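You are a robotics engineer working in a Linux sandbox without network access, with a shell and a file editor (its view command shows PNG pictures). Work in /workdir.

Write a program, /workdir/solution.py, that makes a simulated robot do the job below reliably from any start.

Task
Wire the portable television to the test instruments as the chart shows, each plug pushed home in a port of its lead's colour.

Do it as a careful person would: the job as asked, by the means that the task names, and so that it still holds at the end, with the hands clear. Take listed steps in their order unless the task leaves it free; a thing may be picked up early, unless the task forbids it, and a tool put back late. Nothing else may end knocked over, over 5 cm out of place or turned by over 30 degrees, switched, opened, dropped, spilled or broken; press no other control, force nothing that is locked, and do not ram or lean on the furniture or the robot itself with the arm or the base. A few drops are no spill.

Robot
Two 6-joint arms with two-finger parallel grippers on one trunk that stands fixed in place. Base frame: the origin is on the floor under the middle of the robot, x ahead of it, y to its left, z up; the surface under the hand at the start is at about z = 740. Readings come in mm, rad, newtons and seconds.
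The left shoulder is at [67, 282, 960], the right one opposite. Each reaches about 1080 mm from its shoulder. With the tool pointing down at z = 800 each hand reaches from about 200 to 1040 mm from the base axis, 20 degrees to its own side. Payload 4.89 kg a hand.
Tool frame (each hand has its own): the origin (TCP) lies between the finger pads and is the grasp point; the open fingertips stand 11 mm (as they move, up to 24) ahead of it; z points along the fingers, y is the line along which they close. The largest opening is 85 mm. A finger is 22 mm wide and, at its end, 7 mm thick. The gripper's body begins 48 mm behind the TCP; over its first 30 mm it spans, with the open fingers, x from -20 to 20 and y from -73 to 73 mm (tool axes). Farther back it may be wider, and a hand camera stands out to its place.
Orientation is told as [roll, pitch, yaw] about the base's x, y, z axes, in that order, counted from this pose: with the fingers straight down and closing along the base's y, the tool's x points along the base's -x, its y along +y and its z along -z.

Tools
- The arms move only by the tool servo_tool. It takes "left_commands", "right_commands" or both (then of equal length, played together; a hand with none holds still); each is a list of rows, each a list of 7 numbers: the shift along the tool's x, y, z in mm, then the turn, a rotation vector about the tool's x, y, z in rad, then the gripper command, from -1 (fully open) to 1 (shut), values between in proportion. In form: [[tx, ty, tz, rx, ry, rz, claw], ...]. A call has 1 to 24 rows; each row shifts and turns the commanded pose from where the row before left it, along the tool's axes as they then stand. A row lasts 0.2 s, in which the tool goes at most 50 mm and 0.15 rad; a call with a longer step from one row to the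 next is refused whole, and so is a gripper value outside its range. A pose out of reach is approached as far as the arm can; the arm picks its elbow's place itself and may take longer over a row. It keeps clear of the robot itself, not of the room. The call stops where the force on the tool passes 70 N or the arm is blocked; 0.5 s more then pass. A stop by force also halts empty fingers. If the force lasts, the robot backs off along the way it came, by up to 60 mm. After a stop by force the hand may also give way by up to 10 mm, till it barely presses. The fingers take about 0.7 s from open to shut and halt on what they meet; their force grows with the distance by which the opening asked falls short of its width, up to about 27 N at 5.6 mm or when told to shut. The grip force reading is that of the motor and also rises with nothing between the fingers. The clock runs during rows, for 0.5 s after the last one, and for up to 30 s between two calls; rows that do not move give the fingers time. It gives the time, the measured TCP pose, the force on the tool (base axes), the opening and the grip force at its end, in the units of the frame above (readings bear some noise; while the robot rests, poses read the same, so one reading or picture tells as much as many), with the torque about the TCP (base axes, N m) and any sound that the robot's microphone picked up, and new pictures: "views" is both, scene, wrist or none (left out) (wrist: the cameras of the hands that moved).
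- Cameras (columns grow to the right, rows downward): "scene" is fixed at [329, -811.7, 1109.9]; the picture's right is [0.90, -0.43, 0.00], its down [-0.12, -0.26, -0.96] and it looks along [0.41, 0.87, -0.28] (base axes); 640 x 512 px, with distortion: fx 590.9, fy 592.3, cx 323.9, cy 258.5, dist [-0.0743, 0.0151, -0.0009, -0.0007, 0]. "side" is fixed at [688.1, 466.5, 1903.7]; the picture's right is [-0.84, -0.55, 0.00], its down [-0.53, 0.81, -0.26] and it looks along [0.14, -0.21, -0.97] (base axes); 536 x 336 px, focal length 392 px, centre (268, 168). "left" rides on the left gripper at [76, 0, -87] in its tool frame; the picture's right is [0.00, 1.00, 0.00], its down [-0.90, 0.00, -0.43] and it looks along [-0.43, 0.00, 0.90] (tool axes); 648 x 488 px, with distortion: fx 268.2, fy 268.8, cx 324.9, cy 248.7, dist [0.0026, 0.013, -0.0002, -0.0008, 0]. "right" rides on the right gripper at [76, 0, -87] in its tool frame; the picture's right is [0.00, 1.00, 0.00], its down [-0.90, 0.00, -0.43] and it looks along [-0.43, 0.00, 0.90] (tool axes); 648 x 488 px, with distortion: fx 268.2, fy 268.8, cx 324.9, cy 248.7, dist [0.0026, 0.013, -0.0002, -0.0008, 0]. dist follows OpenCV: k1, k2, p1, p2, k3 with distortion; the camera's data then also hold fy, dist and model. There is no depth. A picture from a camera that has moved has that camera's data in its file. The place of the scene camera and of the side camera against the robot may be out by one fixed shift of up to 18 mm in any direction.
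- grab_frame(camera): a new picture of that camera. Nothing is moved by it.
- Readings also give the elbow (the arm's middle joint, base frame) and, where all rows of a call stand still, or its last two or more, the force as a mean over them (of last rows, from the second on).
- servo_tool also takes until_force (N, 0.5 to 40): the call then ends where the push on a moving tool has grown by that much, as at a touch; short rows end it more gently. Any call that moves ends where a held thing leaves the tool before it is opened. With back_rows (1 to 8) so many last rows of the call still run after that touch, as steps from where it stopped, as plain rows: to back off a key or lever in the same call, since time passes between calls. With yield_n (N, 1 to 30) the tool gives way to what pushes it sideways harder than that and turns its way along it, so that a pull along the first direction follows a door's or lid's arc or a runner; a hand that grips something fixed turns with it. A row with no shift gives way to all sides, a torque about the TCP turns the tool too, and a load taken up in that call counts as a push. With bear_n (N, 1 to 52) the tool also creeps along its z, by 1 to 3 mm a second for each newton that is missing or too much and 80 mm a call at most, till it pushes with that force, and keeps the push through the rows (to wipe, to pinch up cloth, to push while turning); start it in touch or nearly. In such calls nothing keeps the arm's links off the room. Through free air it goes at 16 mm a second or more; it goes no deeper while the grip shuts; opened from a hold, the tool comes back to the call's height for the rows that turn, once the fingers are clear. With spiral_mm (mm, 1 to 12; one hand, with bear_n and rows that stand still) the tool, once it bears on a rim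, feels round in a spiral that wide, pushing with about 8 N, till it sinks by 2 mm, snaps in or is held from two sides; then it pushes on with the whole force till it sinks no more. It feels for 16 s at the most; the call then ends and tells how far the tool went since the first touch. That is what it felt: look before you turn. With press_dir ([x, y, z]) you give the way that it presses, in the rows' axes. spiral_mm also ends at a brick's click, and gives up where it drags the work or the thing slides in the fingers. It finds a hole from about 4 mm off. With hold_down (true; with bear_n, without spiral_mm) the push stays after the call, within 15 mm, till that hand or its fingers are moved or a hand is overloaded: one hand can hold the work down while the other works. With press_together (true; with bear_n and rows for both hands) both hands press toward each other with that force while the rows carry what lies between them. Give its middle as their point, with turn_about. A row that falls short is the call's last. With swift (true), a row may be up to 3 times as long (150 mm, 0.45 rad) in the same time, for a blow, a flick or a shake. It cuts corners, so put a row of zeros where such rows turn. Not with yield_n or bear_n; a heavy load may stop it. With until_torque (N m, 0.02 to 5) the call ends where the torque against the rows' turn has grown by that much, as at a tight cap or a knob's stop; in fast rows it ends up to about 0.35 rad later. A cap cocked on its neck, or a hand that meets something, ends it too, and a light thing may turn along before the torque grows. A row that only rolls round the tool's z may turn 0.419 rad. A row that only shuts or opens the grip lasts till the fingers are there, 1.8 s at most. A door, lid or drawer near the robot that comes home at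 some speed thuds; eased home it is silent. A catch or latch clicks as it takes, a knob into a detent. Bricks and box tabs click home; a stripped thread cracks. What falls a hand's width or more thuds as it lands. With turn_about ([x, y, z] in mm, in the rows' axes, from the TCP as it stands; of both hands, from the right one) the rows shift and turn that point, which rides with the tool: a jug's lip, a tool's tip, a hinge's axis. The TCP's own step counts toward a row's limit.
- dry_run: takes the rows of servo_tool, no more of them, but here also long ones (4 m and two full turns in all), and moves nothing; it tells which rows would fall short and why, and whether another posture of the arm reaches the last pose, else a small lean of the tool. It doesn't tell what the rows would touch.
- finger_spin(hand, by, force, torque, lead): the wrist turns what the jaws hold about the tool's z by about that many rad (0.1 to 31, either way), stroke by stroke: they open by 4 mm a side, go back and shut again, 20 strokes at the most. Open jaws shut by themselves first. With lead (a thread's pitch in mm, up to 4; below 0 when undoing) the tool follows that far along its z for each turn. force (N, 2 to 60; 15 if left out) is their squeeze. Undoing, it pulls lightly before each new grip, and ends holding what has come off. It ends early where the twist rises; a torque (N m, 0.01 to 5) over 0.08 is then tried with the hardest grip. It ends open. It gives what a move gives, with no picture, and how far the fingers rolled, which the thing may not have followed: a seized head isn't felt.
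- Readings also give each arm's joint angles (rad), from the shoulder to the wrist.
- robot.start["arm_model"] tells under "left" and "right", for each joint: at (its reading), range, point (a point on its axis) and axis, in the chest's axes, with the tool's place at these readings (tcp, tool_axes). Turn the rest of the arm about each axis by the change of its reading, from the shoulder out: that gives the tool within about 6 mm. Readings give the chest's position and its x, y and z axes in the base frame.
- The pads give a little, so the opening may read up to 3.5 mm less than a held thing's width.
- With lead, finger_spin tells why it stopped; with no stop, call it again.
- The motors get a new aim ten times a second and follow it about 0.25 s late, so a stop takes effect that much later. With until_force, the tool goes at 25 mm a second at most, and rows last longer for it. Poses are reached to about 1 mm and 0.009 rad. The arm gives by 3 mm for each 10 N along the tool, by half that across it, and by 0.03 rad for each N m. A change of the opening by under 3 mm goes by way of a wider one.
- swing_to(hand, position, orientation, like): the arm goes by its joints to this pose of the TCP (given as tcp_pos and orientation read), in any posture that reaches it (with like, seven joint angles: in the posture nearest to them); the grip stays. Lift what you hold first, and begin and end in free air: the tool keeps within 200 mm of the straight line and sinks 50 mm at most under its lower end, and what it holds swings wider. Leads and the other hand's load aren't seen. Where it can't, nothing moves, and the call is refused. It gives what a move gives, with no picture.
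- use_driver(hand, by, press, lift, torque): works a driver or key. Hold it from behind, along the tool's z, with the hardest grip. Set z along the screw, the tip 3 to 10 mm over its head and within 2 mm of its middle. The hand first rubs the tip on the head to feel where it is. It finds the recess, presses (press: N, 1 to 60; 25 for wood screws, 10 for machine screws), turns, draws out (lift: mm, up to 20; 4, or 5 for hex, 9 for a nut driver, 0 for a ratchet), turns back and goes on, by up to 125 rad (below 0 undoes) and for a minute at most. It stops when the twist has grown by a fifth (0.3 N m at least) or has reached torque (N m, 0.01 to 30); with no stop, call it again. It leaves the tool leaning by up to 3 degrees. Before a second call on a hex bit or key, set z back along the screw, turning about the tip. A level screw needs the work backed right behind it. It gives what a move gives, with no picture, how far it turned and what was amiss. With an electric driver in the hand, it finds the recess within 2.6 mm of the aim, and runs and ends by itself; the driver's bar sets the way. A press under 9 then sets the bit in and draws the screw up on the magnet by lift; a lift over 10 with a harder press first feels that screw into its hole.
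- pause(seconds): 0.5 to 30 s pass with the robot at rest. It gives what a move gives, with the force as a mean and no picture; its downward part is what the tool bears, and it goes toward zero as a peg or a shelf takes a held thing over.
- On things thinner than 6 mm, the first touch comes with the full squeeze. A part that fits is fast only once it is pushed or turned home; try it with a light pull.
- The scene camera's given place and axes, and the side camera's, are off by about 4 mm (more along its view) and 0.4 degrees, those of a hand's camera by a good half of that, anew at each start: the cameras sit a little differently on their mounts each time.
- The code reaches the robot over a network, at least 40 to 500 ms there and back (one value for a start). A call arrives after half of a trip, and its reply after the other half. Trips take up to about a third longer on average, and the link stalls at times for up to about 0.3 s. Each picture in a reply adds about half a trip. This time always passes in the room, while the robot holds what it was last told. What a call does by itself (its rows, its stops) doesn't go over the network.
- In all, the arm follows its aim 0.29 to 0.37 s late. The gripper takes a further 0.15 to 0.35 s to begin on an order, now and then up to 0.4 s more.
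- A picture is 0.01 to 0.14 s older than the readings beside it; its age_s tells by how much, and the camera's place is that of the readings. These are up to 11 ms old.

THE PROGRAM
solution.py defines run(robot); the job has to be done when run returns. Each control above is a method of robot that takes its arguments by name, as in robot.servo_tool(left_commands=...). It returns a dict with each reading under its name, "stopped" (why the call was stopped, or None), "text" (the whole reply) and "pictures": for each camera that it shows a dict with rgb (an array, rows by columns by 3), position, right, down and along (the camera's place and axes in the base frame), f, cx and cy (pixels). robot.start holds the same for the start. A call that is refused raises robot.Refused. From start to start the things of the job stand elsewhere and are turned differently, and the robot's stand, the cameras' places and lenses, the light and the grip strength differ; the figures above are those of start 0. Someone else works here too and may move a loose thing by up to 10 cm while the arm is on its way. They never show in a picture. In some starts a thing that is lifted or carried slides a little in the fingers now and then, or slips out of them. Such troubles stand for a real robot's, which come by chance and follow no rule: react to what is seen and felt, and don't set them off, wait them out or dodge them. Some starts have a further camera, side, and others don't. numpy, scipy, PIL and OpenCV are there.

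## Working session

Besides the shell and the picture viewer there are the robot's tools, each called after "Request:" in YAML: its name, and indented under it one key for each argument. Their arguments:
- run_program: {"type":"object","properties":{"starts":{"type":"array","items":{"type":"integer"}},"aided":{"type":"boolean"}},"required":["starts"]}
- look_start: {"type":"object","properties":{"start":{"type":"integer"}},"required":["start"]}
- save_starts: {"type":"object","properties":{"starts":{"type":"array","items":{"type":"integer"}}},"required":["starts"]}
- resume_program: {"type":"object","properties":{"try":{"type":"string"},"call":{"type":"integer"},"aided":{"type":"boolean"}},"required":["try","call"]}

Start 0 reads:
time_s: 0.0
left_tcp_pos: [551.9, 312.0, 1121.0]
left_orientation: [0.0, 0.0, 0.0]
left_ft_force: [-0.3, -0.5, 0.0]
left_wrist_torque: [0.04, -0.04, 0.01]
left_opening: 85.3
left_grip_force: 0.1
left_joint angles: [-0.054, -0.014, 0.0, 1.641, 1.627, 1.571, -0.054]
left_elbow: [54.0, 412.9, 1384.7]
right_tcp_pos: [591.3, -194.8, 1067.9]
right_orientation: [0.0, 0.0, 0.0]
right_ft_force: [0.2, 0.4, -0.5]
right_wrist_torque: [-0.01, -0.03, 0.0]
right_opening: 85.2
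right_grip_force: 0.0
right_joint angles: [0.168, 0.178, 0.0, 1.567, 1.745, 1.571, 0.168]
right_elbow: [132.7, -400.3, 1376.4]
chest position: [0.2, -0.0, 960.0]
chest axes: [[1.0, -0.0004, 0.0], [0.0004, 1.0, 0.0], [0.0, 0.0, 1.0]]
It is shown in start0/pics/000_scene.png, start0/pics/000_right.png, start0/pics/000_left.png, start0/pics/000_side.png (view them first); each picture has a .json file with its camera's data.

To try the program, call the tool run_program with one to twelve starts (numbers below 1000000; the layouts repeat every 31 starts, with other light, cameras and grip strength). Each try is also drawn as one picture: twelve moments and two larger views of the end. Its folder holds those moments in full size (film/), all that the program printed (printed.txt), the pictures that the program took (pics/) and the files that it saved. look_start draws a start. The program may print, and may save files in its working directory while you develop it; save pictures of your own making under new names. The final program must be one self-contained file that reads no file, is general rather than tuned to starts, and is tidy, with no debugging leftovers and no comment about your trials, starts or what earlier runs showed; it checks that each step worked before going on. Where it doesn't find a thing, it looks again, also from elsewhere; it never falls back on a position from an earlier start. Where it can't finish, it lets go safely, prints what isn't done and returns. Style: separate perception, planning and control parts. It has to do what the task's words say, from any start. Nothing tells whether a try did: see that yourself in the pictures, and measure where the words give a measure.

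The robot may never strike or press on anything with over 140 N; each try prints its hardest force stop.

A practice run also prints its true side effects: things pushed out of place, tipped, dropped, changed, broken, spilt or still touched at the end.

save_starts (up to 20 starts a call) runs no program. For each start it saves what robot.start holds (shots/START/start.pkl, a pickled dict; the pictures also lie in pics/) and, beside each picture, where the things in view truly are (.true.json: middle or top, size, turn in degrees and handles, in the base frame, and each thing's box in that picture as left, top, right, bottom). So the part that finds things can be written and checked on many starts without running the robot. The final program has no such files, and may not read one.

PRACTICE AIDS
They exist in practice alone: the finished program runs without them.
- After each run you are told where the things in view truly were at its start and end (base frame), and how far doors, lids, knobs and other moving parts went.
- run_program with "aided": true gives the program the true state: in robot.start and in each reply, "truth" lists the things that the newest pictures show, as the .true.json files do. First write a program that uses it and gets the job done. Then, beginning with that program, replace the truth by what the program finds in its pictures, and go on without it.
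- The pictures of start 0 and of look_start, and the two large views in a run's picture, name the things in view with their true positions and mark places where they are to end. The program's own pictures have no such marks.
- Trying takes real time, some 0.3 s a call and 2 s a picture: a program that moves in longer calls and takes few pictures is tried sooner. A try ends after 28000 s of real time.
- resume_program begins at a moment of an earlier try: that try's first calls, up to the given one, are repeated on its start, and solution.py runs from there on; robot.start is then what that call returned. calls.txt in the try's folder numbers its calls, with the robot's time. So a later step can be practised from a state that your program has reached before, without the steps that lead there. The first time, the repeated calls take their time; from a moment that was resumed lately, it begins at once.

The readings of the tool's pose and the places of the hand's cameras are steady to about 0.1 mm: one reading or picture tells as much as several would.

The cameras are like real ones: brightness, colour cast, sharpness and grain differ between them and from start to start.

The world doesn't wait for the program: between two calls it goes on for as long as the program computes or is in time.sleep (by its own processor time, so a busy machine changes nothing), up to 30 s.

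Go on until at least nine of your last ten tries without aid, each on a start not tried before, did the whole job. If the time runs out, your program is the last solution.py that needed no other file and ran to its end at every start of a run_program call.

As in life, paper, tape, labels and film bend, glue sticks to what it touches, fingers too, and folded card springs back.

```bash
cd /workdir; ls -laR . | head -50; cat start0/pics/*.json | head -150; nproc; free -g; python3 -V; pip list 2>/dev/null
```

```text
.:
total 16
drwxr-xr-x  4 agent agent 4096 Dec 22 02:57 .
drwxr-xr-x 22 root  root  4096 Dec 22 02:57 ..
drwxr-xr-x  2 agent agent 4096 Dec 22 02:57 pics
drwxr-xr-x  3 agent agent 4096 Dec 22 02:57 start0

./pics:
total 8
drwxr-xr-x 2 agent agent 4096 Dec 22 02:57 .
drwxr-xr-x 4 agent agent 4096 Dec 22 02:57 ..

./start0:
total 12
drwxr-xr-x 3 agent agent 4096 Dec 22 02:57 .
drwxr-xr-x 4 agent agent 4096 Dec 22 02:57 ..
drwxr-xr-x 2 agent agent 4096 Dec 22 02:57 pics

./start0/pics:
total 1492
drwxr-xr-x 2 agent agent   4096 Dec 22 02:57 .
drwxr-xr-x 3 agent agent   4096 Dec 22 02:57 ..
-rw-r--r-- 1 agent agent    273 Jan  1  1970 000_left.json
-rw-r--r-- 1 agent agent 380818 Jan  1  1970 000_left.png
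-rw-r--r-- 1 agent agent    268 Jan  1  1970 000_right.json
-rw-r--r-- 1 agent agent 399623 Jan  1  1970 000_right.png
-rw-r--r-- 1 agent agent    275 Jan  1  1970 000_scene.json
-rw-r--r-- 1 agent agent 425028 Jan  1  1970 000_scene.png
-rw-r--r-- 1 agent agent    196 Jan  1  1970 000_side.json
-rw-r--r-- 1 agent agent 293199 Jan  1  1970 000_side.png
{"position": [476.0, 311.8, 1207.4], "right": [0.0015, 1.0, -0.0001], "down": [0.9027, -0.0013, 0.4302], "along": [0.4302, -0.0008, -0.9027], "f": 268.2, "cx": 324.9, "cy": 248.7, "fy": 268.8, "dist": [0.0026, 0.013, -0.0002, -0.0008, 0], "model": "radial", "age_s": 0.053}{"position": [516.4, -194.5, 1155.8], "right": [0.0016, 1.0, 0.0002], "down": [0.9029, -0.0016, 0.43], "along": [0.43, -0.0004, -0.9029], "f": 268.2, "cx": 324.9, "cy": 248.7, "fy": 268.8, "dist": [0.0026, 0.013, -0.0002, -0.0008, 0], "model": "radial", "age_s": 0.04}{"position": [329.0, -811.7, 1109.9], "right": [0.9025, -0.4307, 0.0], "down": [-0.1222, -0.256, -0.9589], "along": [0.413, 0.8654, -0.2837], "f": 590.9, "cx": 323.9, "cy": 258.5, "fy": 592.3, "dist": [-0.0743, 0.0151, -0.0009, -0.0007, 0], "model": "radial", "age_s": 0.078}{"position": [688.1, 466.5, 1903.7], "right": [-0.8355, -0.5494, 0.0], "down": [-0.5309, 0.8074, -0.2574], "along": [0.1414, -0.215, -0.9663], "f": 391.9, "cx": 268.0, "cy": 168.0, "age_s": 0.088}2
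               total        used        free      shared  buff/cache   available
Mem:               3           0           3           0           0           3
Swap:              0           0           0
Python 3.13.15
```

View /workdir/start0/pics/000_scene.png

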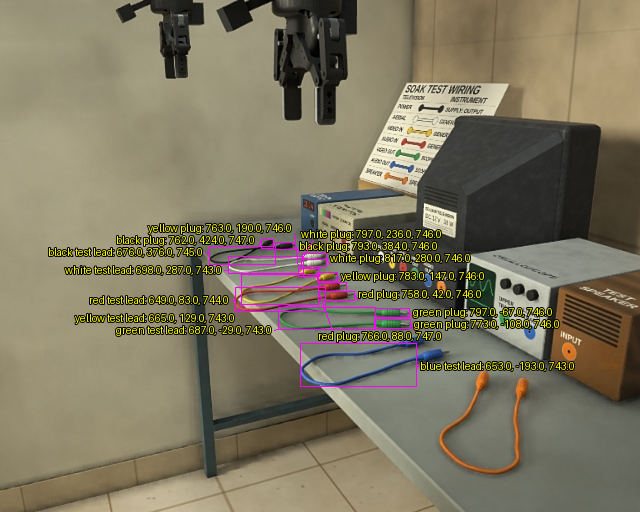

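View /workdir/start0/pics/000_right.png

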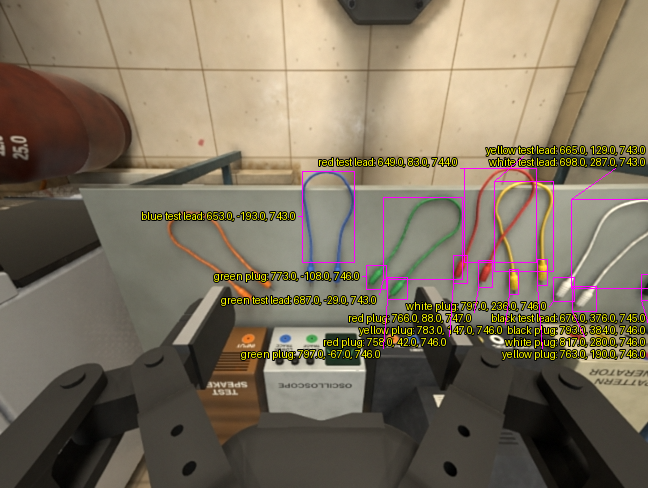

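View /workdir/start0/pics/000_left.png

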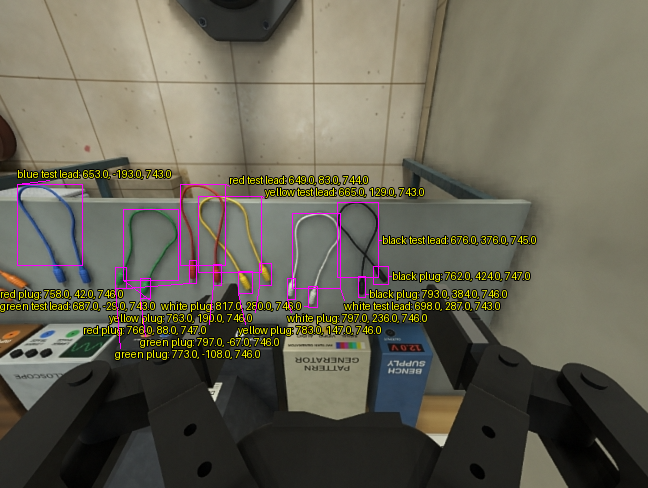

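View /workdir/start0/pics/000_side.png

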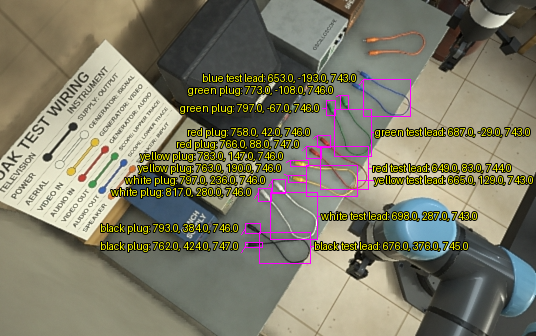

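Request:
save_starts:
  starts: [0,1,2,3,4,5,6,7,8,9,10,11,12,13,14,15]

```text
shots/0: start.pkl, pics/000_scene.true.json, pics/000_right.true.json, pics/000_left.true.json, pics/000_side.true.json
shots/1: start.pkl, pics/000_scene.true.json, pics/000_right.true.json, pics/000_left.true.json, pics/000_side.true.json
shots/2: start.pkl, pics/000_scene.true.json, pics/000_right.true.json, pics/000_left.true.json, pics/000_side.true.json
shots/3: start.pkl, pics/000_scene.true.json, pics/000_right.true.json, pics/000_left.true.json, pics/000_side.true.json
shots/4: start.pkl, pics/000_scene.true.json, pics/000_right.true.json, pics/000_left.true.json, pics/000_side.true.json
shots/5: start.pkl, pics/000_scene.true.json, pics/000_right.true.json, pics/000_left.true.json, pics/000_side.true.json
shots/6: start.pkl, pics/000_scene.true.json, pics/000_right.true.json, pics/000_left.true.json, pics/000_side.true.json
shots/7: start.pkl, pics/000_scene.true.json, pics/000_right.true.json, pics/000_left.true.json, pics/000_side.true.json
shots/8: start.pkl, pics/000_scene.true.json, pics/000_right.true.json, pics/000_left.true.json, pics/000_side.true.json
shots/9: start.pkl, pics/000_scene.true.json, pics/000_right.true.json, pics/000_left.true.json, pics/000_side.true.json
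shots/10: start.pkl, pics/000_scene.true.json, pics/000_right.true.json, pics/000_left.true.json, pics/000_side.true.json
shots/11: start.pkl, pics/000_scene.true.json, pics/000_right.true.json, pics/000_left.true.json, pics/000_side.true.json
shots/12: start.pkl, pics/000_scene.true.json, pics/000_right.true.json, pics/000_left.true.json, pics/000_side.true.json
shots/13: start.pkl, pics/000_scene.true.json, pics/000_right.true.json, pics/000_left.true.json, pics/000_side.true.json
shots/14: start.pkl, pics/000_scene.true.json, pics/000_right.true.json, pics/000_left.true.json, pics/000_side.true.json
shots/15: start.pkl, pics/000_scene.true.json, pics/000_right.true.json, pics/000_left.true.json, pics/000_side.true.json
```

```bash
cd /workdir; ls -R shots/0; for f in shots/0/pics/*.true.json; do echo $f; cat $f; echo; done; python3 -c "
import pickle
s=pickle.load(open('shots/0/start.pkl','rb'))
for k,v in s.items():
    if k=='pictures':
        for c,p in v.items(): print(c,{a:(b if a!='rgb' else b.shape) for a,b in p.items()})
    else: print(k,repr(v))
import numpy,scipy,cv2,PIL
print(numpy.__version__,scipy.__version__,cv2.__version__,PIL.__version__)
"; python3 -c "import matplotlib"; python3 -c "import torch"; python3 -c "import sklearn"; which gcc g++ cc
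```

```text
shots/0:
pics
start.pkl

shots/0/pics:
000_left.json
000_left.png
000_left.true.json
000_right.json
000_right.png
000_right.true.json
000_scene.json
000_scene.png
000_scene.true.json
000_side.json
000_side.png
000_side.true.json
shots/0/pics/000_left.true.json
{"time_s": 0.0, "things": [{"name": "black test lead", "centre": [676.0, 376.0, 745.0], "corners": [[628.0, 336.0, 742.0], [764.0, 383.0, 746.0], [740.0, 407.0, 746.0], [612.0, 377.0, 742.0]], "top_z": 749.0, "box": [337, 202, 378, 277]}, {"name": "black plug", "centre": [762.0, 424.0, 747.0], "size": [13.0, 13.0, 38.0], "yaw": 128.0, "tilt": 94, "foot_top_z": [739.0, 756.0], "box": [373, 266, 388, 284]}, {"name": "black plug", "centre": [793.0, 384.0, 746.0], "size": [13.0, 13.0, 38.0], "yaw": 92.0, "tilt": 90, "foot_top_z": [739.0, 754.0], "box": [358, 276, 365, 297]}, {"name": "white test lead", "centre": [698.0, 287.0, 743.0], "corners": [[769.0, 243.0, 746.0], [789.0, 287.0, 746.0], [651.0, 329.0, 742.0], [638.0, 271.0, 742.0]], "top_z": 746.0, "box": [292, 213, 340, 288]}, {"name": "white plug", "centre": [817.0, 280.0, 746.0], "size": [13.0, 13.0, 39.0], "yaw": -104.0, "tilt": 90, "foot_top_z": [740.0, 753.0], "box": [308, 286, 317, 307]}, {"name": "white plug", "centre": [797.0, 236.0, 746.0], "size": [13.0, 13.0, 39.0], "yaw": -103.0, "tilt": 90, "foot_top_z": [740.0, 753.0], "box": [287, 278, 295, 299]}, {"name": "yellow test lead", "centre": [665.0, 129.0, 743.0], "corners": [[621.0, 81.0, 742.0], [754.0, 136.0, 746.0], [733.0, 180.0, 746.0], [603.0, 131.0, 742.0]], "top_z": 746.0, "box": [198, 196, 261, 272]}, {"name": "yellow plug", "centre": [763.0, 190.0, 746.0], "size": [13.0, 13.0, 43.0], "yaw": -72.0, "tilt": 90, "foot_top_z": [740.0, 753.0], "box": [259, 263, 271, 285]}, {"name": "yellow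 plug", "centre": [783.0, 147.0, 746.0], "size": [13.0, 13.0, 43.0], "yaw": -70.0, "tilt": 90, "foot_top_z": [740.0, 753.0], "box": [238, 271, 252, 293]}, {"name": "red test lead", "centre": [649.0, 83.0, 744.0], "corners": [[728.0, 47.0, 746.0], [736.0, 92.0, 747.0], [601.0, 121.0, 746.0], [584.0, 67.0, 742.0]], "top_z": 747.0, "box": [180, 184, 225, 265]}, {"name": "red plug", "centre": [766.0, 88.0, 747.0], "size": [13.0, 13.0, 43.0], "yaw": -96.0, "tilt": 89, "foot_top_z": [739.0, 754.0], "box": [213, 264, 221, 285]}, {"name": "red plug", "centre": [758.0, 42.0, 746.0], "size": [13.0, 13.0, 43.0], "yaw": -100.0, "tilt": 90, "foot_top_z": [740.0, 753.0], "box": [189, 260, 196, 283]}, {"name": "green test lead", "centre": [687.0, -29.0, 743.0], "corners": [[746.0, -92.0, 746.0], [771.0, -51.0, 746.0], [650.0, 25.0, 742.0], [627.0, -30.0, 742.0]], "top_z": 746.0, "box": [123, 209, 178, 280]}, {"name": "green plug", "centre": [797.0, -67.0, 746.0], "size": [13.0, 13.0, 43.0], "yaw": -121.0, "tilt": 90, "foot_top_z": [740.0, 753.0], "box": [140, 278, 150, 298]}, {"name": "green plug", "centre": [773.0, -108.0, 746.0], "size": [13.0, 13.0, 43.0], "yaw": -121.0, "tilt": 90, "foot_top_z": [740.0, 753.0], "box": [115, 267, 126, 288]}, {"name": "blue test lead", "centre": [653.0, -193.0, 743.0], "corners": [[596.0, -221.0, 742.0], [736.0, -220.0, 746.0], [738.0, -173.0, 746.0], [590.0, -171.0, 742.0]], "top_z": 746.0, "box": [17, 184, 82, 265]}]}
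shots/0/pics/000_right.true.json
{"time_s": 0.0, "things": [{"name": "black test lead", "centre": [676.0, 376.0, 745.0], "corners": [[628.0, 336.0, 742.0], [764.0, 383.0, 746.0], [740.0, 407.0, 746.0], [612.0, 377.0, 742.0]], "top_z": 749.0, "box": [657, 206, 663, 276]}, {"name": "black plug", "centre": [762.0, 424.0, 747.0], "size": [13.0, 13.0, 38.0], "yaw": 128.0, "tilt": 94, "foot_top_z": [739.0, 756.0]}, {"name": "black plug", "centre": [793.0, 384.0, 746.0], "size": [13.0, 13.0, 38.0], "yaw": 92.0, "tilt": 90, "foot_top_z": [739.0, 754.0], "box": [641, 274, 662, 300]}, {"name": "white test lead", "centre": [698.0, 287.0, 743.0], "corners": [[769.0, 243.0, 746.0], [789.0, 287.0, 746.0], [651.0, 329.0, 742.0], [638.0, 271.0, 742.0]], "top_z": 746.0, "box": [571, 199, 660, 288]}, {"name": "white plug", "centre": [817.0, 280.0, 746.0], "size": [13.0, 13.0, 39.0], "yaw": -104.0, "tilt": 90, "foot_top_z": [740.0, 753.0], "box": [572, 286, 596, 311]}, {"name": "white plug", "centre": [797.0, 236.0, 746.0], "size": [13.0, 13.0, 39.0], "yaw": -103.0, "tilt": 90, "foot_top_z": [740.0, 753.0], "box": [553, 277, 574, 301]}, {"name": "yellow test lead", "centre": [665.0, 129.0, 743.0], "corners": [[621.0, 81.0, 742.0], [754.0, 136.0, 746.0], [733.0, 180.0, 746.0], [603.0, 131.0, 742.0]], "top_z": 746.0, "box": [494, 181, 553, 271]}, {"name": "yellow plug", "centre": [763.0, 190.0, 746.0], "size": [13.0, 13.0, 43.0], "yaw": -72.0, "tilt": 90, "foot_top_z": [740.0, 753.0], "box": [537, 259, 547, 285]}, {"name": "yellow plug", "centre": [783.0, 147.0, 746.0], "size": [13.0, 13.0, 43.0], "yaw": -70.0, "tilt": 90, "foot_top_z": [740.0, 753.0], "box": [509, 269, 518, 294]}, {"name": "red test lead", "centre": [649.0, 83.0, 744.0], "corners": [[728.0, 47.0, 746.0], [736.0, 92.0, 747.0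], [601.0, 121.0, 746.0], [584.0, 67.0, 742.0]], "top_z": 747.0, "box": [464, 168, 536, 262]}, {"name": "red plug", "centre": [766.0, 88.0, 747.0], "size": [13.0, 13.0, 43.0], "yaw": -96.0, "tilt": 89, "foot_top_z": [739.0, 754.0], "box": [478, 260, 492, 287]}, {"name": "red plug", "centre": [758.0, 42.0, 746.0], "size": [13.0, 13.0, 43.0], "yaw": -100.0, "tilt": 90, "foot_top_z": [740.0, 753.0], "box": [453, 255, 467, 283]}, {"name": "green test lead", "centre": [687.0, -29.0, 743.0], "corners": [[746.0, -92.0, 746.0], [771.0, -51.0, 746.0], [650.0, 25.0, 742.0], [627.0, -30.0, 742.0]], "top_z": 746.0, "box": [383, 197, 462, 279]}, {"name": "green plug", "centre": [797.0, -67.0, 746.0], "size": [13.0, 13.0, 43.0], "yaw": -121.0, "tilt": 90, "foot_top_z": [740.0, 753.0], "box": [387, 277, 407, 299]}, {"name": "green plug", "centre": [773.0, -108.0, 746.0], "size": [13.0, 13.0, 43.0], "yaw": -121.0, "tilt": 90, "foot_top_z": [740.0, 753.0], "box": [366, 265, 386, 289]}, {"name": "blue test lead", "centre": [653.0, -193.0, 743.0], "corners": [[596.0, -221.0, 742.0], [736.0, -220.0, 746.0], [738.0, -173.0, 746.0], [590.0, -171.0, 742.0]], "top_z": 746.0, "box": [302, 171, 354, 262]}]}
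shots/0/pics/000_scene.true.json
{"time_s": 0.0, "things": [{"name": "black test lead", "centre": [676.0, 376.0, 745.0], "corners": [[628.0, 336.0, 742.0], [764.0, 383.0, 746.0], [740.0, 407.0, 746.0], [612.0, 377.0, 742.0]], "top_z": 749.0, "box": [209, 246, 275, 264]}, {"name": "black plug", "centre": [762.0, 424.0, 747.0], "size": [13.0, 13.0, 38.0], "yaw": 128.0, "tilt": 94, "foot_top_z": [739.0, 756.0], "box": [261, 239, 273, 248]}, {"name": "black plug", "centre": [793.0, 384.0, 746.0], "size": [13.0, 13.0, 38.0], "yaw": 92.0, "tilt": 90, "foot_top_z": [739.0, 754.0], "box": [275, 242, 295, 249]}, {"name": "white test lead", "centre": [698.0, 287.0, 743.0], "corners": [[769.0, 243.0, 746.0], [789.0, 287.0, 746.0], [651.0, 329.0, 742.0], [638.0, 271.0, 742.0]], "top_z": 746.0, "box": [228, 256, 303, 273]}, {"name": "white plug", "centre": [817.0, 280.0, 746.0], "size": [13.0, 13.0, 39.0], "yaw": -104.0, "tilt": 90, "foot_top_z": [740.0, 753.0], "box": [302, 253, 326, 259]}, {"name": "white plug", "centre": [797.0, 236.0, 746.0], "size": [13.0, 13.0, 39.0], "yaw": -103.0, "tilt": 90, "foot_top_z": [740.0, 753.0], "box": [301, 259, 326, 266]}, {"name": "yellow test lead", "centre": [665.0, 129.0, 743.0], "corners": [[621.0, 81.0, 742.0], [754.0, 136.0, 746.0], [733.0, 180.0, 746.0], [603.0, 131.0, 742.0]], "top_z": 746.0, "box": [241, 274, 318, 304]}, {"name": "yellow plug", "centre": [763.0, 190.0, 746.0], "size": [13.0, 13.0, 43.0], "yaw": -72.0, "tilt": 90, "foot_top_z": [740.0, 753.0], "box": [298, 268, 319, 276]}, {"name": "yellow plug", "centre": [783.0, 147.0, 746.0], "size": [13.0, 13.0, 43.0], "yaw": -70.0, "tilt": 90, "foot_top_z": [740.0, 753.0], "box": [317, 272, 337, 281]}, {"name": "red test lead", "centre": [649.0, 83.0, 744.0], "corners": [[728.0, 47.0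, 746.0], [736.0, 92.0, 747.0], [601.0, 121.0, 746.0], [584.0, 67.0, 742.0]], "top_z": 747.0, "box": [235, 287, 325, 311]}, {"name": "red plug", "centre": [766.0, 88.0, 747.0], "size": [13.0, 13.0, 43.0], "yaw": -96.0, "tilt": 89, "foot_top_z": [739.0, 754.0], "box": [318, 282, 346, 291]}, {"name": "red plug", "centre": [758.0, 42.0, 746.0], "size": [13.0, 13.0, 43.0], "yaw": -100.0, "tilt": 90, "foot_top_z": [740.0, 753.0], "box": [325, 291, 354, 300]}, {"name": "green test lead", "centre": [687.0, -29.0, 743.0], "corners": [[746.0, -92.0, 746.0], [771.0, -51.0, 746.0], [650.0, 25.0, 742.0], [627.0, -30.0, 742.0]], "top_z": 746.0, "box": [278, 307, 375, 329]}, {"name": "green plug", "centre": [797.0, -67.0, 746.0], "size": [13.0, 13.0, 43.0], "yaw": -121.0, "tilt": 90, "foot_top_z": [740.0, 753.0], "box": [375, 308, 409, 317]}, {"name": "green plug", "centre": [773.0, -108.0, 746.0], "size": [13.0, 13.0, 43.0], "yaw": -121.0, "tilt": 90, "foot_top_z": [740.0, 753.0], "box": [374, 319, 410, 328]}, {"name": "blue test lead", "centre": [653.0, -193.0, 743.0], "corners": [[596.0, -221.0, 742.0], [736.0, -220.0, 746.0], [738.0, -173.0, 746.0], [590.0, -171.0, 742.0]], "top_z": 746.0, "box": [300, 343, 416, 386]}]}
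shots/0/pics/000_side.true.json
{"time_s": 0.0, "things": [{"name": "black test lead", "centre": [676.0, 376.0, 745.0], "corners": [[628.0, 336.0, 742.0], [764.0, 383.0, 746.0], [740.0, 407.0, 746.0], [612.0, 377.0, 742.0]], "top_z": 749.0, "box": [259, 232, 310, 263]}, {"name": "black plug", "centre": [762.0, 424.0, 747.0], "size": [13.0, 13.0, 38.0], "yaw": 128.0, "tilt": 94, "foot_top_z": [739.0, 756.0], "box": [245, 242, 262, 247]}, {"name": "black plug", "centre": [793.0, 384.0, 746.0], "size": [13.0, 13.0, 38.0], "yaw": 92.0, "tilt": 90, "foot_top_z": [739.0, 754.0], "box": [245, 223, 260, 233]}, {"name": "white test lead", "centre": [698.0, 287.0, 743.0], "corners": [[769.0, 243.0, 746.0], [789.0, 287.0, 746.0], [651.0, 329.0, 742.0], [638.0, 271.0, 742.0]], "top_z": 746.0, "box": [270, 192, 317, 239]}, {"name": "white plug", "centre": [817.0, 280.0, 746.0], "size": [13.0, 13.0, 39.0], "yaw": -104.0, "tilt": 90, "foot_top_z": [740.0, 753.0], "box": [258, 188, 271, 201]}, {"name": "white plug", "centre": [797.0, 236.0, 746.0], "size": [13.0, 13.0, 39.0], "yaw": -103.0, "tilt": 90, "foot_top_z": [740.0, 753.0], "box": [272, 179, 285, 193]}, {"name": "yellow test lead", "centre": [665.0, 129.0, 743.0], "corners": [[621.0, 81.0, 742.0], [754.0, 136.0, 746.0], [733.0, 180.0, 746.0], [603.0, 131.0, 742.0]], "top_z": 746.0, "box": [306, 165, 357, 196]}, {"name": "yellow plug", "centre": [763.0, 190.0, 746.0], "size": [13.0, 13.0, 43.0], "yaw": -72.0, "tilt": 90, "foot_top_z": [740.0, 753.0], "box": [288, 175, 306, 182]}, {"name": "yellow plug", "centre": [783.0, 147.0, 746.0], "size": [13.0, 13.0, 43.0], "yaw": -70.0, "tilt": 90, "foot_top_z": [740.0, 753.0], "box": [290, 160, 308, 166]}, {"name": "red test lead", "centre": [649.0, 83.0, 744.0], "corners": [[728.0, 47.0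, 746.0], [736.0, 92.0, 747.0], [601.0, 121.0, 746.0], [584.0, 67.0, 742.0]], "top_z": 747.0, "box": [320, 146, 368, 189]}, {"name": "red plug", "centre": [766.0, 88.0, 747.0], "size": [13.0, 13.0, 43.0], "yaw": -96.0, "tilt": 89, "foot_top_z": [739.0, 754.0], "box": [306, 146, 321, 158]}, {"name": "red plug", "centre": [758.0, 42.0, 746.0], "size": [13.0, 13.0, 43.0], "yaw": -100.0, "tilt": 90, "foot_top_z": [740.0, 753.0], "box": [317, 135, 330, 147]}, {"name": "green test lead", "centre": [687.0, -29.0, 743.0], "corners": [[746.0, -92.0, 746.0], [771.0, -51.0, 746.0], [650.0, 25.0, 742.0], [627.0, -30.0, 742.0]], "top_z": 746.0, "box": [334, 109, 371, 156]}, {"name": "green plug", "centre": [797.0, -67.0, 746.0], "size": [13.0, 13.0, 43.0], "yaw": -121.0, "tilt": 90, "foot_top_z": [740.0, 753.0], "box": [326, 100, 335, 115]}, {"name": "green plug", "centre": [773.0, -108.0, 746.0], "size": [13.0, 13.0, 43.0], "yaw": -121.0, "tilt": 90, "foot_top_z": [740.0, 753.0], "box": [340, 95, 348, 109]}, {"name": "blue test lead", "centre": [653.0, -193.0, 743.0], "corners": [[596.0, -221.0, 742.0], [736.0, -220.0, 746.0], [738.0, -173.0, 746.0], [590.0, -171.0, 742.0]], "top_z": 746.0, "box": [363, 79, 410, 116]}]}
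stopped None
text 'time_s: 0.0\nleft_tcp_pos: [551.9, 312.0, 1121.0]\nleft_orientation: [0.0, 0.0, 0.0]\nleft_ft_force: [-0.3, -0.5, 0.0]\nleft_wrist_torque: [0.04, -0.04, 0.01]\nleft_opening: 85.3\nleft_grip_force: 0.1\nleft_joint angles: [-0.054, -0.014, 0.0, 1.641, 1.627, 1.571, -0.054]\nleft_elbow: [54.0, 412.9, 1384.7]\nright_tcp_pos: [591.3, -194.8, 1067.9]\nright_orientation: [0.0, 0.0, 0.0]\nright_ft_force: [0.2, 0.4, -0.5]\nright_wrist_torque: [-0.01, -0.03, 0.0]\nright_opening: 85.2\nright_grip_force: 0.0\nright_joint angles: [0.168, 0.178, 0.0, 1.567, 1.745, 1.571, 0.168]\nright_elbow: [132.7, -400.3, 1376.4]\nchest position: [0.2, -0.0, 960.0]\nchest axes: [[1.0, -0.0004, 0.0], [0.0004, 1.0, 0.0], [0.0, 0.0, 1.0]]'
time_s 0.0
left_tcp_pos [551.9, 312.0, 1121.0]
left_orientation [0.0, 0.0, 0.0]
left_ft_force [-0.3, -0.5, 0.0]
left_wrist_torque [0.04, -0.04, 0.01]
left_opening 85.3
left_grip_force 0.1
left_joint angles [-0.054, -0.014, 0.0, 1.641, 1.627, 1.571, -0.054]
left_elbow [54.0, 412.9, 1384.7]
right_tcp_pos [591.3, -194.8, 1067.9]
right_orientation [0.0, 0.0, 0.0]
right_ft_force [0.2, 0.4, -0.5]
right_wrist_torque [-0.01, -0.03, 0.0]
right_opening 85.2
right_grip_force 0.0
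right_joint angles [0.168, 0.178, 0.0, 1.567, 1.745, 1.571, 0.168]
right_elbow [132.7, -400.3, 1376.4]
chest position [0.2, -0.0, 960.0]
chest axes [[1.0, -0.0004, 0.0], [0.0004, 1.0, 0.0], [0.0, 0.0, 1.0]]
scene {'position': array([ 329. , -811.7, 1109.9]), 'right': array([ 0.9025, -0.4307,  0.    ]), 'down': array([-0.1222, -0.256 , -0.9589]), 'along': array([ 0.413 ,  0.8654, -0.2837]), 'f': 590.9, 'cx': 323.9, 'cy': 258.5, 'fy': 592.3, 'dist': array([-0.0743,  0.0151, -0.0009, -0.0007,  0.    ]), 'model': 'radial', 'age_s': 0.078, 'rgb': (512, 640, 3)}
right {'position': array([ 516.4, -194.5, 1155.8]), 'right': array([1.6e-03, 1.0e+00, 2.0e-04]), 'down': array([ 0.9029, -0.0016,  0.43  ]), 'along': array([ 4.300e-01, -4.000e-04, -9.029e-01]), 'f': 268.2, 'cx': 324.9, 'cy': 248.7, 'fy': 268.8, 'dist': array([ 0.0026,  0.013 , -0.0002, -0.0008,  0.    ]), 'model': 'radial', 'age_s': 0.04, 'rgb': (488, 648, 3)}
left {'position': array([ 476. ,  311.8, 1207.4]), 'right': array([ 1.5e-03,  1.0e+00, -1.0e-04]), 'down': array([ 0.9027, -0.0013,  0.4302]), 'along': array([ 4.302e-01, -8.000e-04, -9.027e-01]), 'f': 268.2, 'cx': 324.9, 'cy': 248.7, 'fy': 268.8, 'dist': array([ 0.0026,  0.013 , -0.0002, -0.0008,  0.    ]), 'model': 'radial', 'age_s': 0.053, 'rgb': (488, 648, 3)}
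side {'position': array([ 688.1,  466.5, 1903.7]), 'right': array([-0.8355, -0.5494,  0.    ]), 'down': array([-0.5309,  0.8074, -0.2574]), 'along': array([ 0.1414, -0.215 , -0.9663]), 'f': 391.9, 'cx': 268.0, 'cy': 168.0, 'age_s': 0.088, 'rgb': (336, 536, 3)}
arm_model {'left': {'at': [-0.05393, -0.01466, 0.0, 1.64113, 1.62665, 1.5708, -0.05428], 'range': [[-2.96706, 2.96706], [-1.65806, 1.95477], [0.0, 0.0], [0.03491, 2.86234], [-1.15192, 4.76475], [-2.96706, 2.96706], [-3.05433, 3.05433]], 'point': [[60.0, 420.0, 0.0], [67.5, 282.2, 0.0], [67.5, 282.2, 0.0], [54.1, 412.7, 425.0], [445.0, 433.8, 403.1], [451.8, 307.0, 403.1], [551.7, 312.4, 303.1]], 'axis': [[0.0, 0.0, -1.0], [-0.054, 0.9985, 0.0], [0.0, 0.0, 0.0], [-0.054, 0.9985, 0.0], [0.054, -0.9985, 0.0], [0.9985, 0.054, 0.0001], [-0.0001, 0.0, 1.0]], 'slides': [False, False, False, False, False, False, False], 'tcp': [551.7, 312.4, 161.1], 'tool_axes': [[-1.0, 0.0004, -0.0001], [0.0004, 1.0, 0.0], [0.0001, 0.0, -1.0]]}, 'right': {'at': [0.16668, 0.17837, 0.0, 1.56713, 1.7455, 1.5708, 0.16703], 'range': [[-2.96706, 2.96706], [-1.65806, 1.95477], [0.0, 0.0], [0.03491, 2.86234], [-1.15192, 4.76475], [-2.96706, 2.96706], [-3.05433, 3.05433]], 'point': [[60.0, -420.0, 0.0], [37.1, -283.9, 0.0], [37.1, -283.9, 0.0], [133.2, -400.6, 418.3], [513.9, -336.5, 350.1], [492.8, -211.3, 350.1], [591.4, -194.7, 250.2]], 'axis': [[0.0, 0.0, 1.0], [-0.1659, 0.9861, 0.0], [0.0, 0.0, 0.0], [-0.1659, 0.9861, 0.0], [0.1659, -0.9861, 0.0], [-0.9861, -0.1659, -0.0001], [0.0001, 0.0, -1.0]], 'slides': [False, False, False, False, False, False, False], 'tcp': [591.4, -194.7, 108.1], 'tool_axes': [[-1.0, 0.0004, -0.0001], [0.0004, 1.0, 0.0], [0.0001, 0.0, -1.0]]}}
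2.3.5 1.16.1 4.12.0 12.3.0Traceback (most recent call last):
  File "<string>", line 1, in <module>
    import matplotlib
ModuleNotFoundError: No module named 'matplotlib'
Traceback (most recent call last):
  File "<string>", line 1, in <module>
    import torch
ModuleNotFoundError: No module named 'torch'
Traceback (most recent call last):
  File "<string>", line 1, in <module>
    import sklearn
ModuleNotFoundError: No module named 'sklearn'
which: no gcc in (/usr/local/sbin:/usr/local/bin:/usr/sbin:/usr/bin:/sbin:/bin)
which: no g++ in (/usr/local/sbin:/usr/local/bin:/usr/sbin:/usr/bin:/sbin:/bin)
which: no cc in (/usr/local/sbin:/usr/local/bin:/usr/sbin:/usr/bin:/sbin:/bin)
```

```bash
cd /workdir; mkdir -p v; cat > montage.py <<'E'
import sys,cv2,numpy as np
def montage(files,cols,out,scale=1.0,labels=None):
    ims=[cv2.imread(f) if isinstance(f,str) else f for f in files]
    ims=[cv2.resize(i,None,fx=scale,fy=scale,interpolation=cv2.INTER_AREA if scale<1 else cv2.INTER_CUBIC) for i in ims]
    h=max(i.shape[0] for i in ims); w=max(i.shape[1] for i in ims)
    rows=(len(ims)+cols-1)//cols
    M=np.zeros((rows*h,cols*w,3),np.uint8)
    for k,i in enumerate(ims):
        r,c=divmod(k,cols); M[r*h:r*h+i.shape[0],c*w:c*w+i.shape[1]]=i
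        if labels: cv2.putText(M,str(labels[k]),(c*w+3,r*h+16),0,0.5,(0,0,0),3);cv2.putText(M,str(labels[k]),(c*w+3,r*h+16),0,0.5,(0,255,255),1)
    cv2.imwrite(out,M)
if __name__=='__main__':
    out,cols,scale=sys.argv[1],int(sys.argv[2]),float(sys.argv[3])
    montage(sys.argv[4:],cols,out,scale,[f[-28:] for f in sys.argv[4:]])
E
python3 montage.py v/a.png 3 1 shots/{0,1,2,3,4,5}/pics/000_scene.png; python3 montage.py v/b.png 3 1 shots/{0,1,2,3,4,5}/pics/000_right.png
```

```text
(no output)
```

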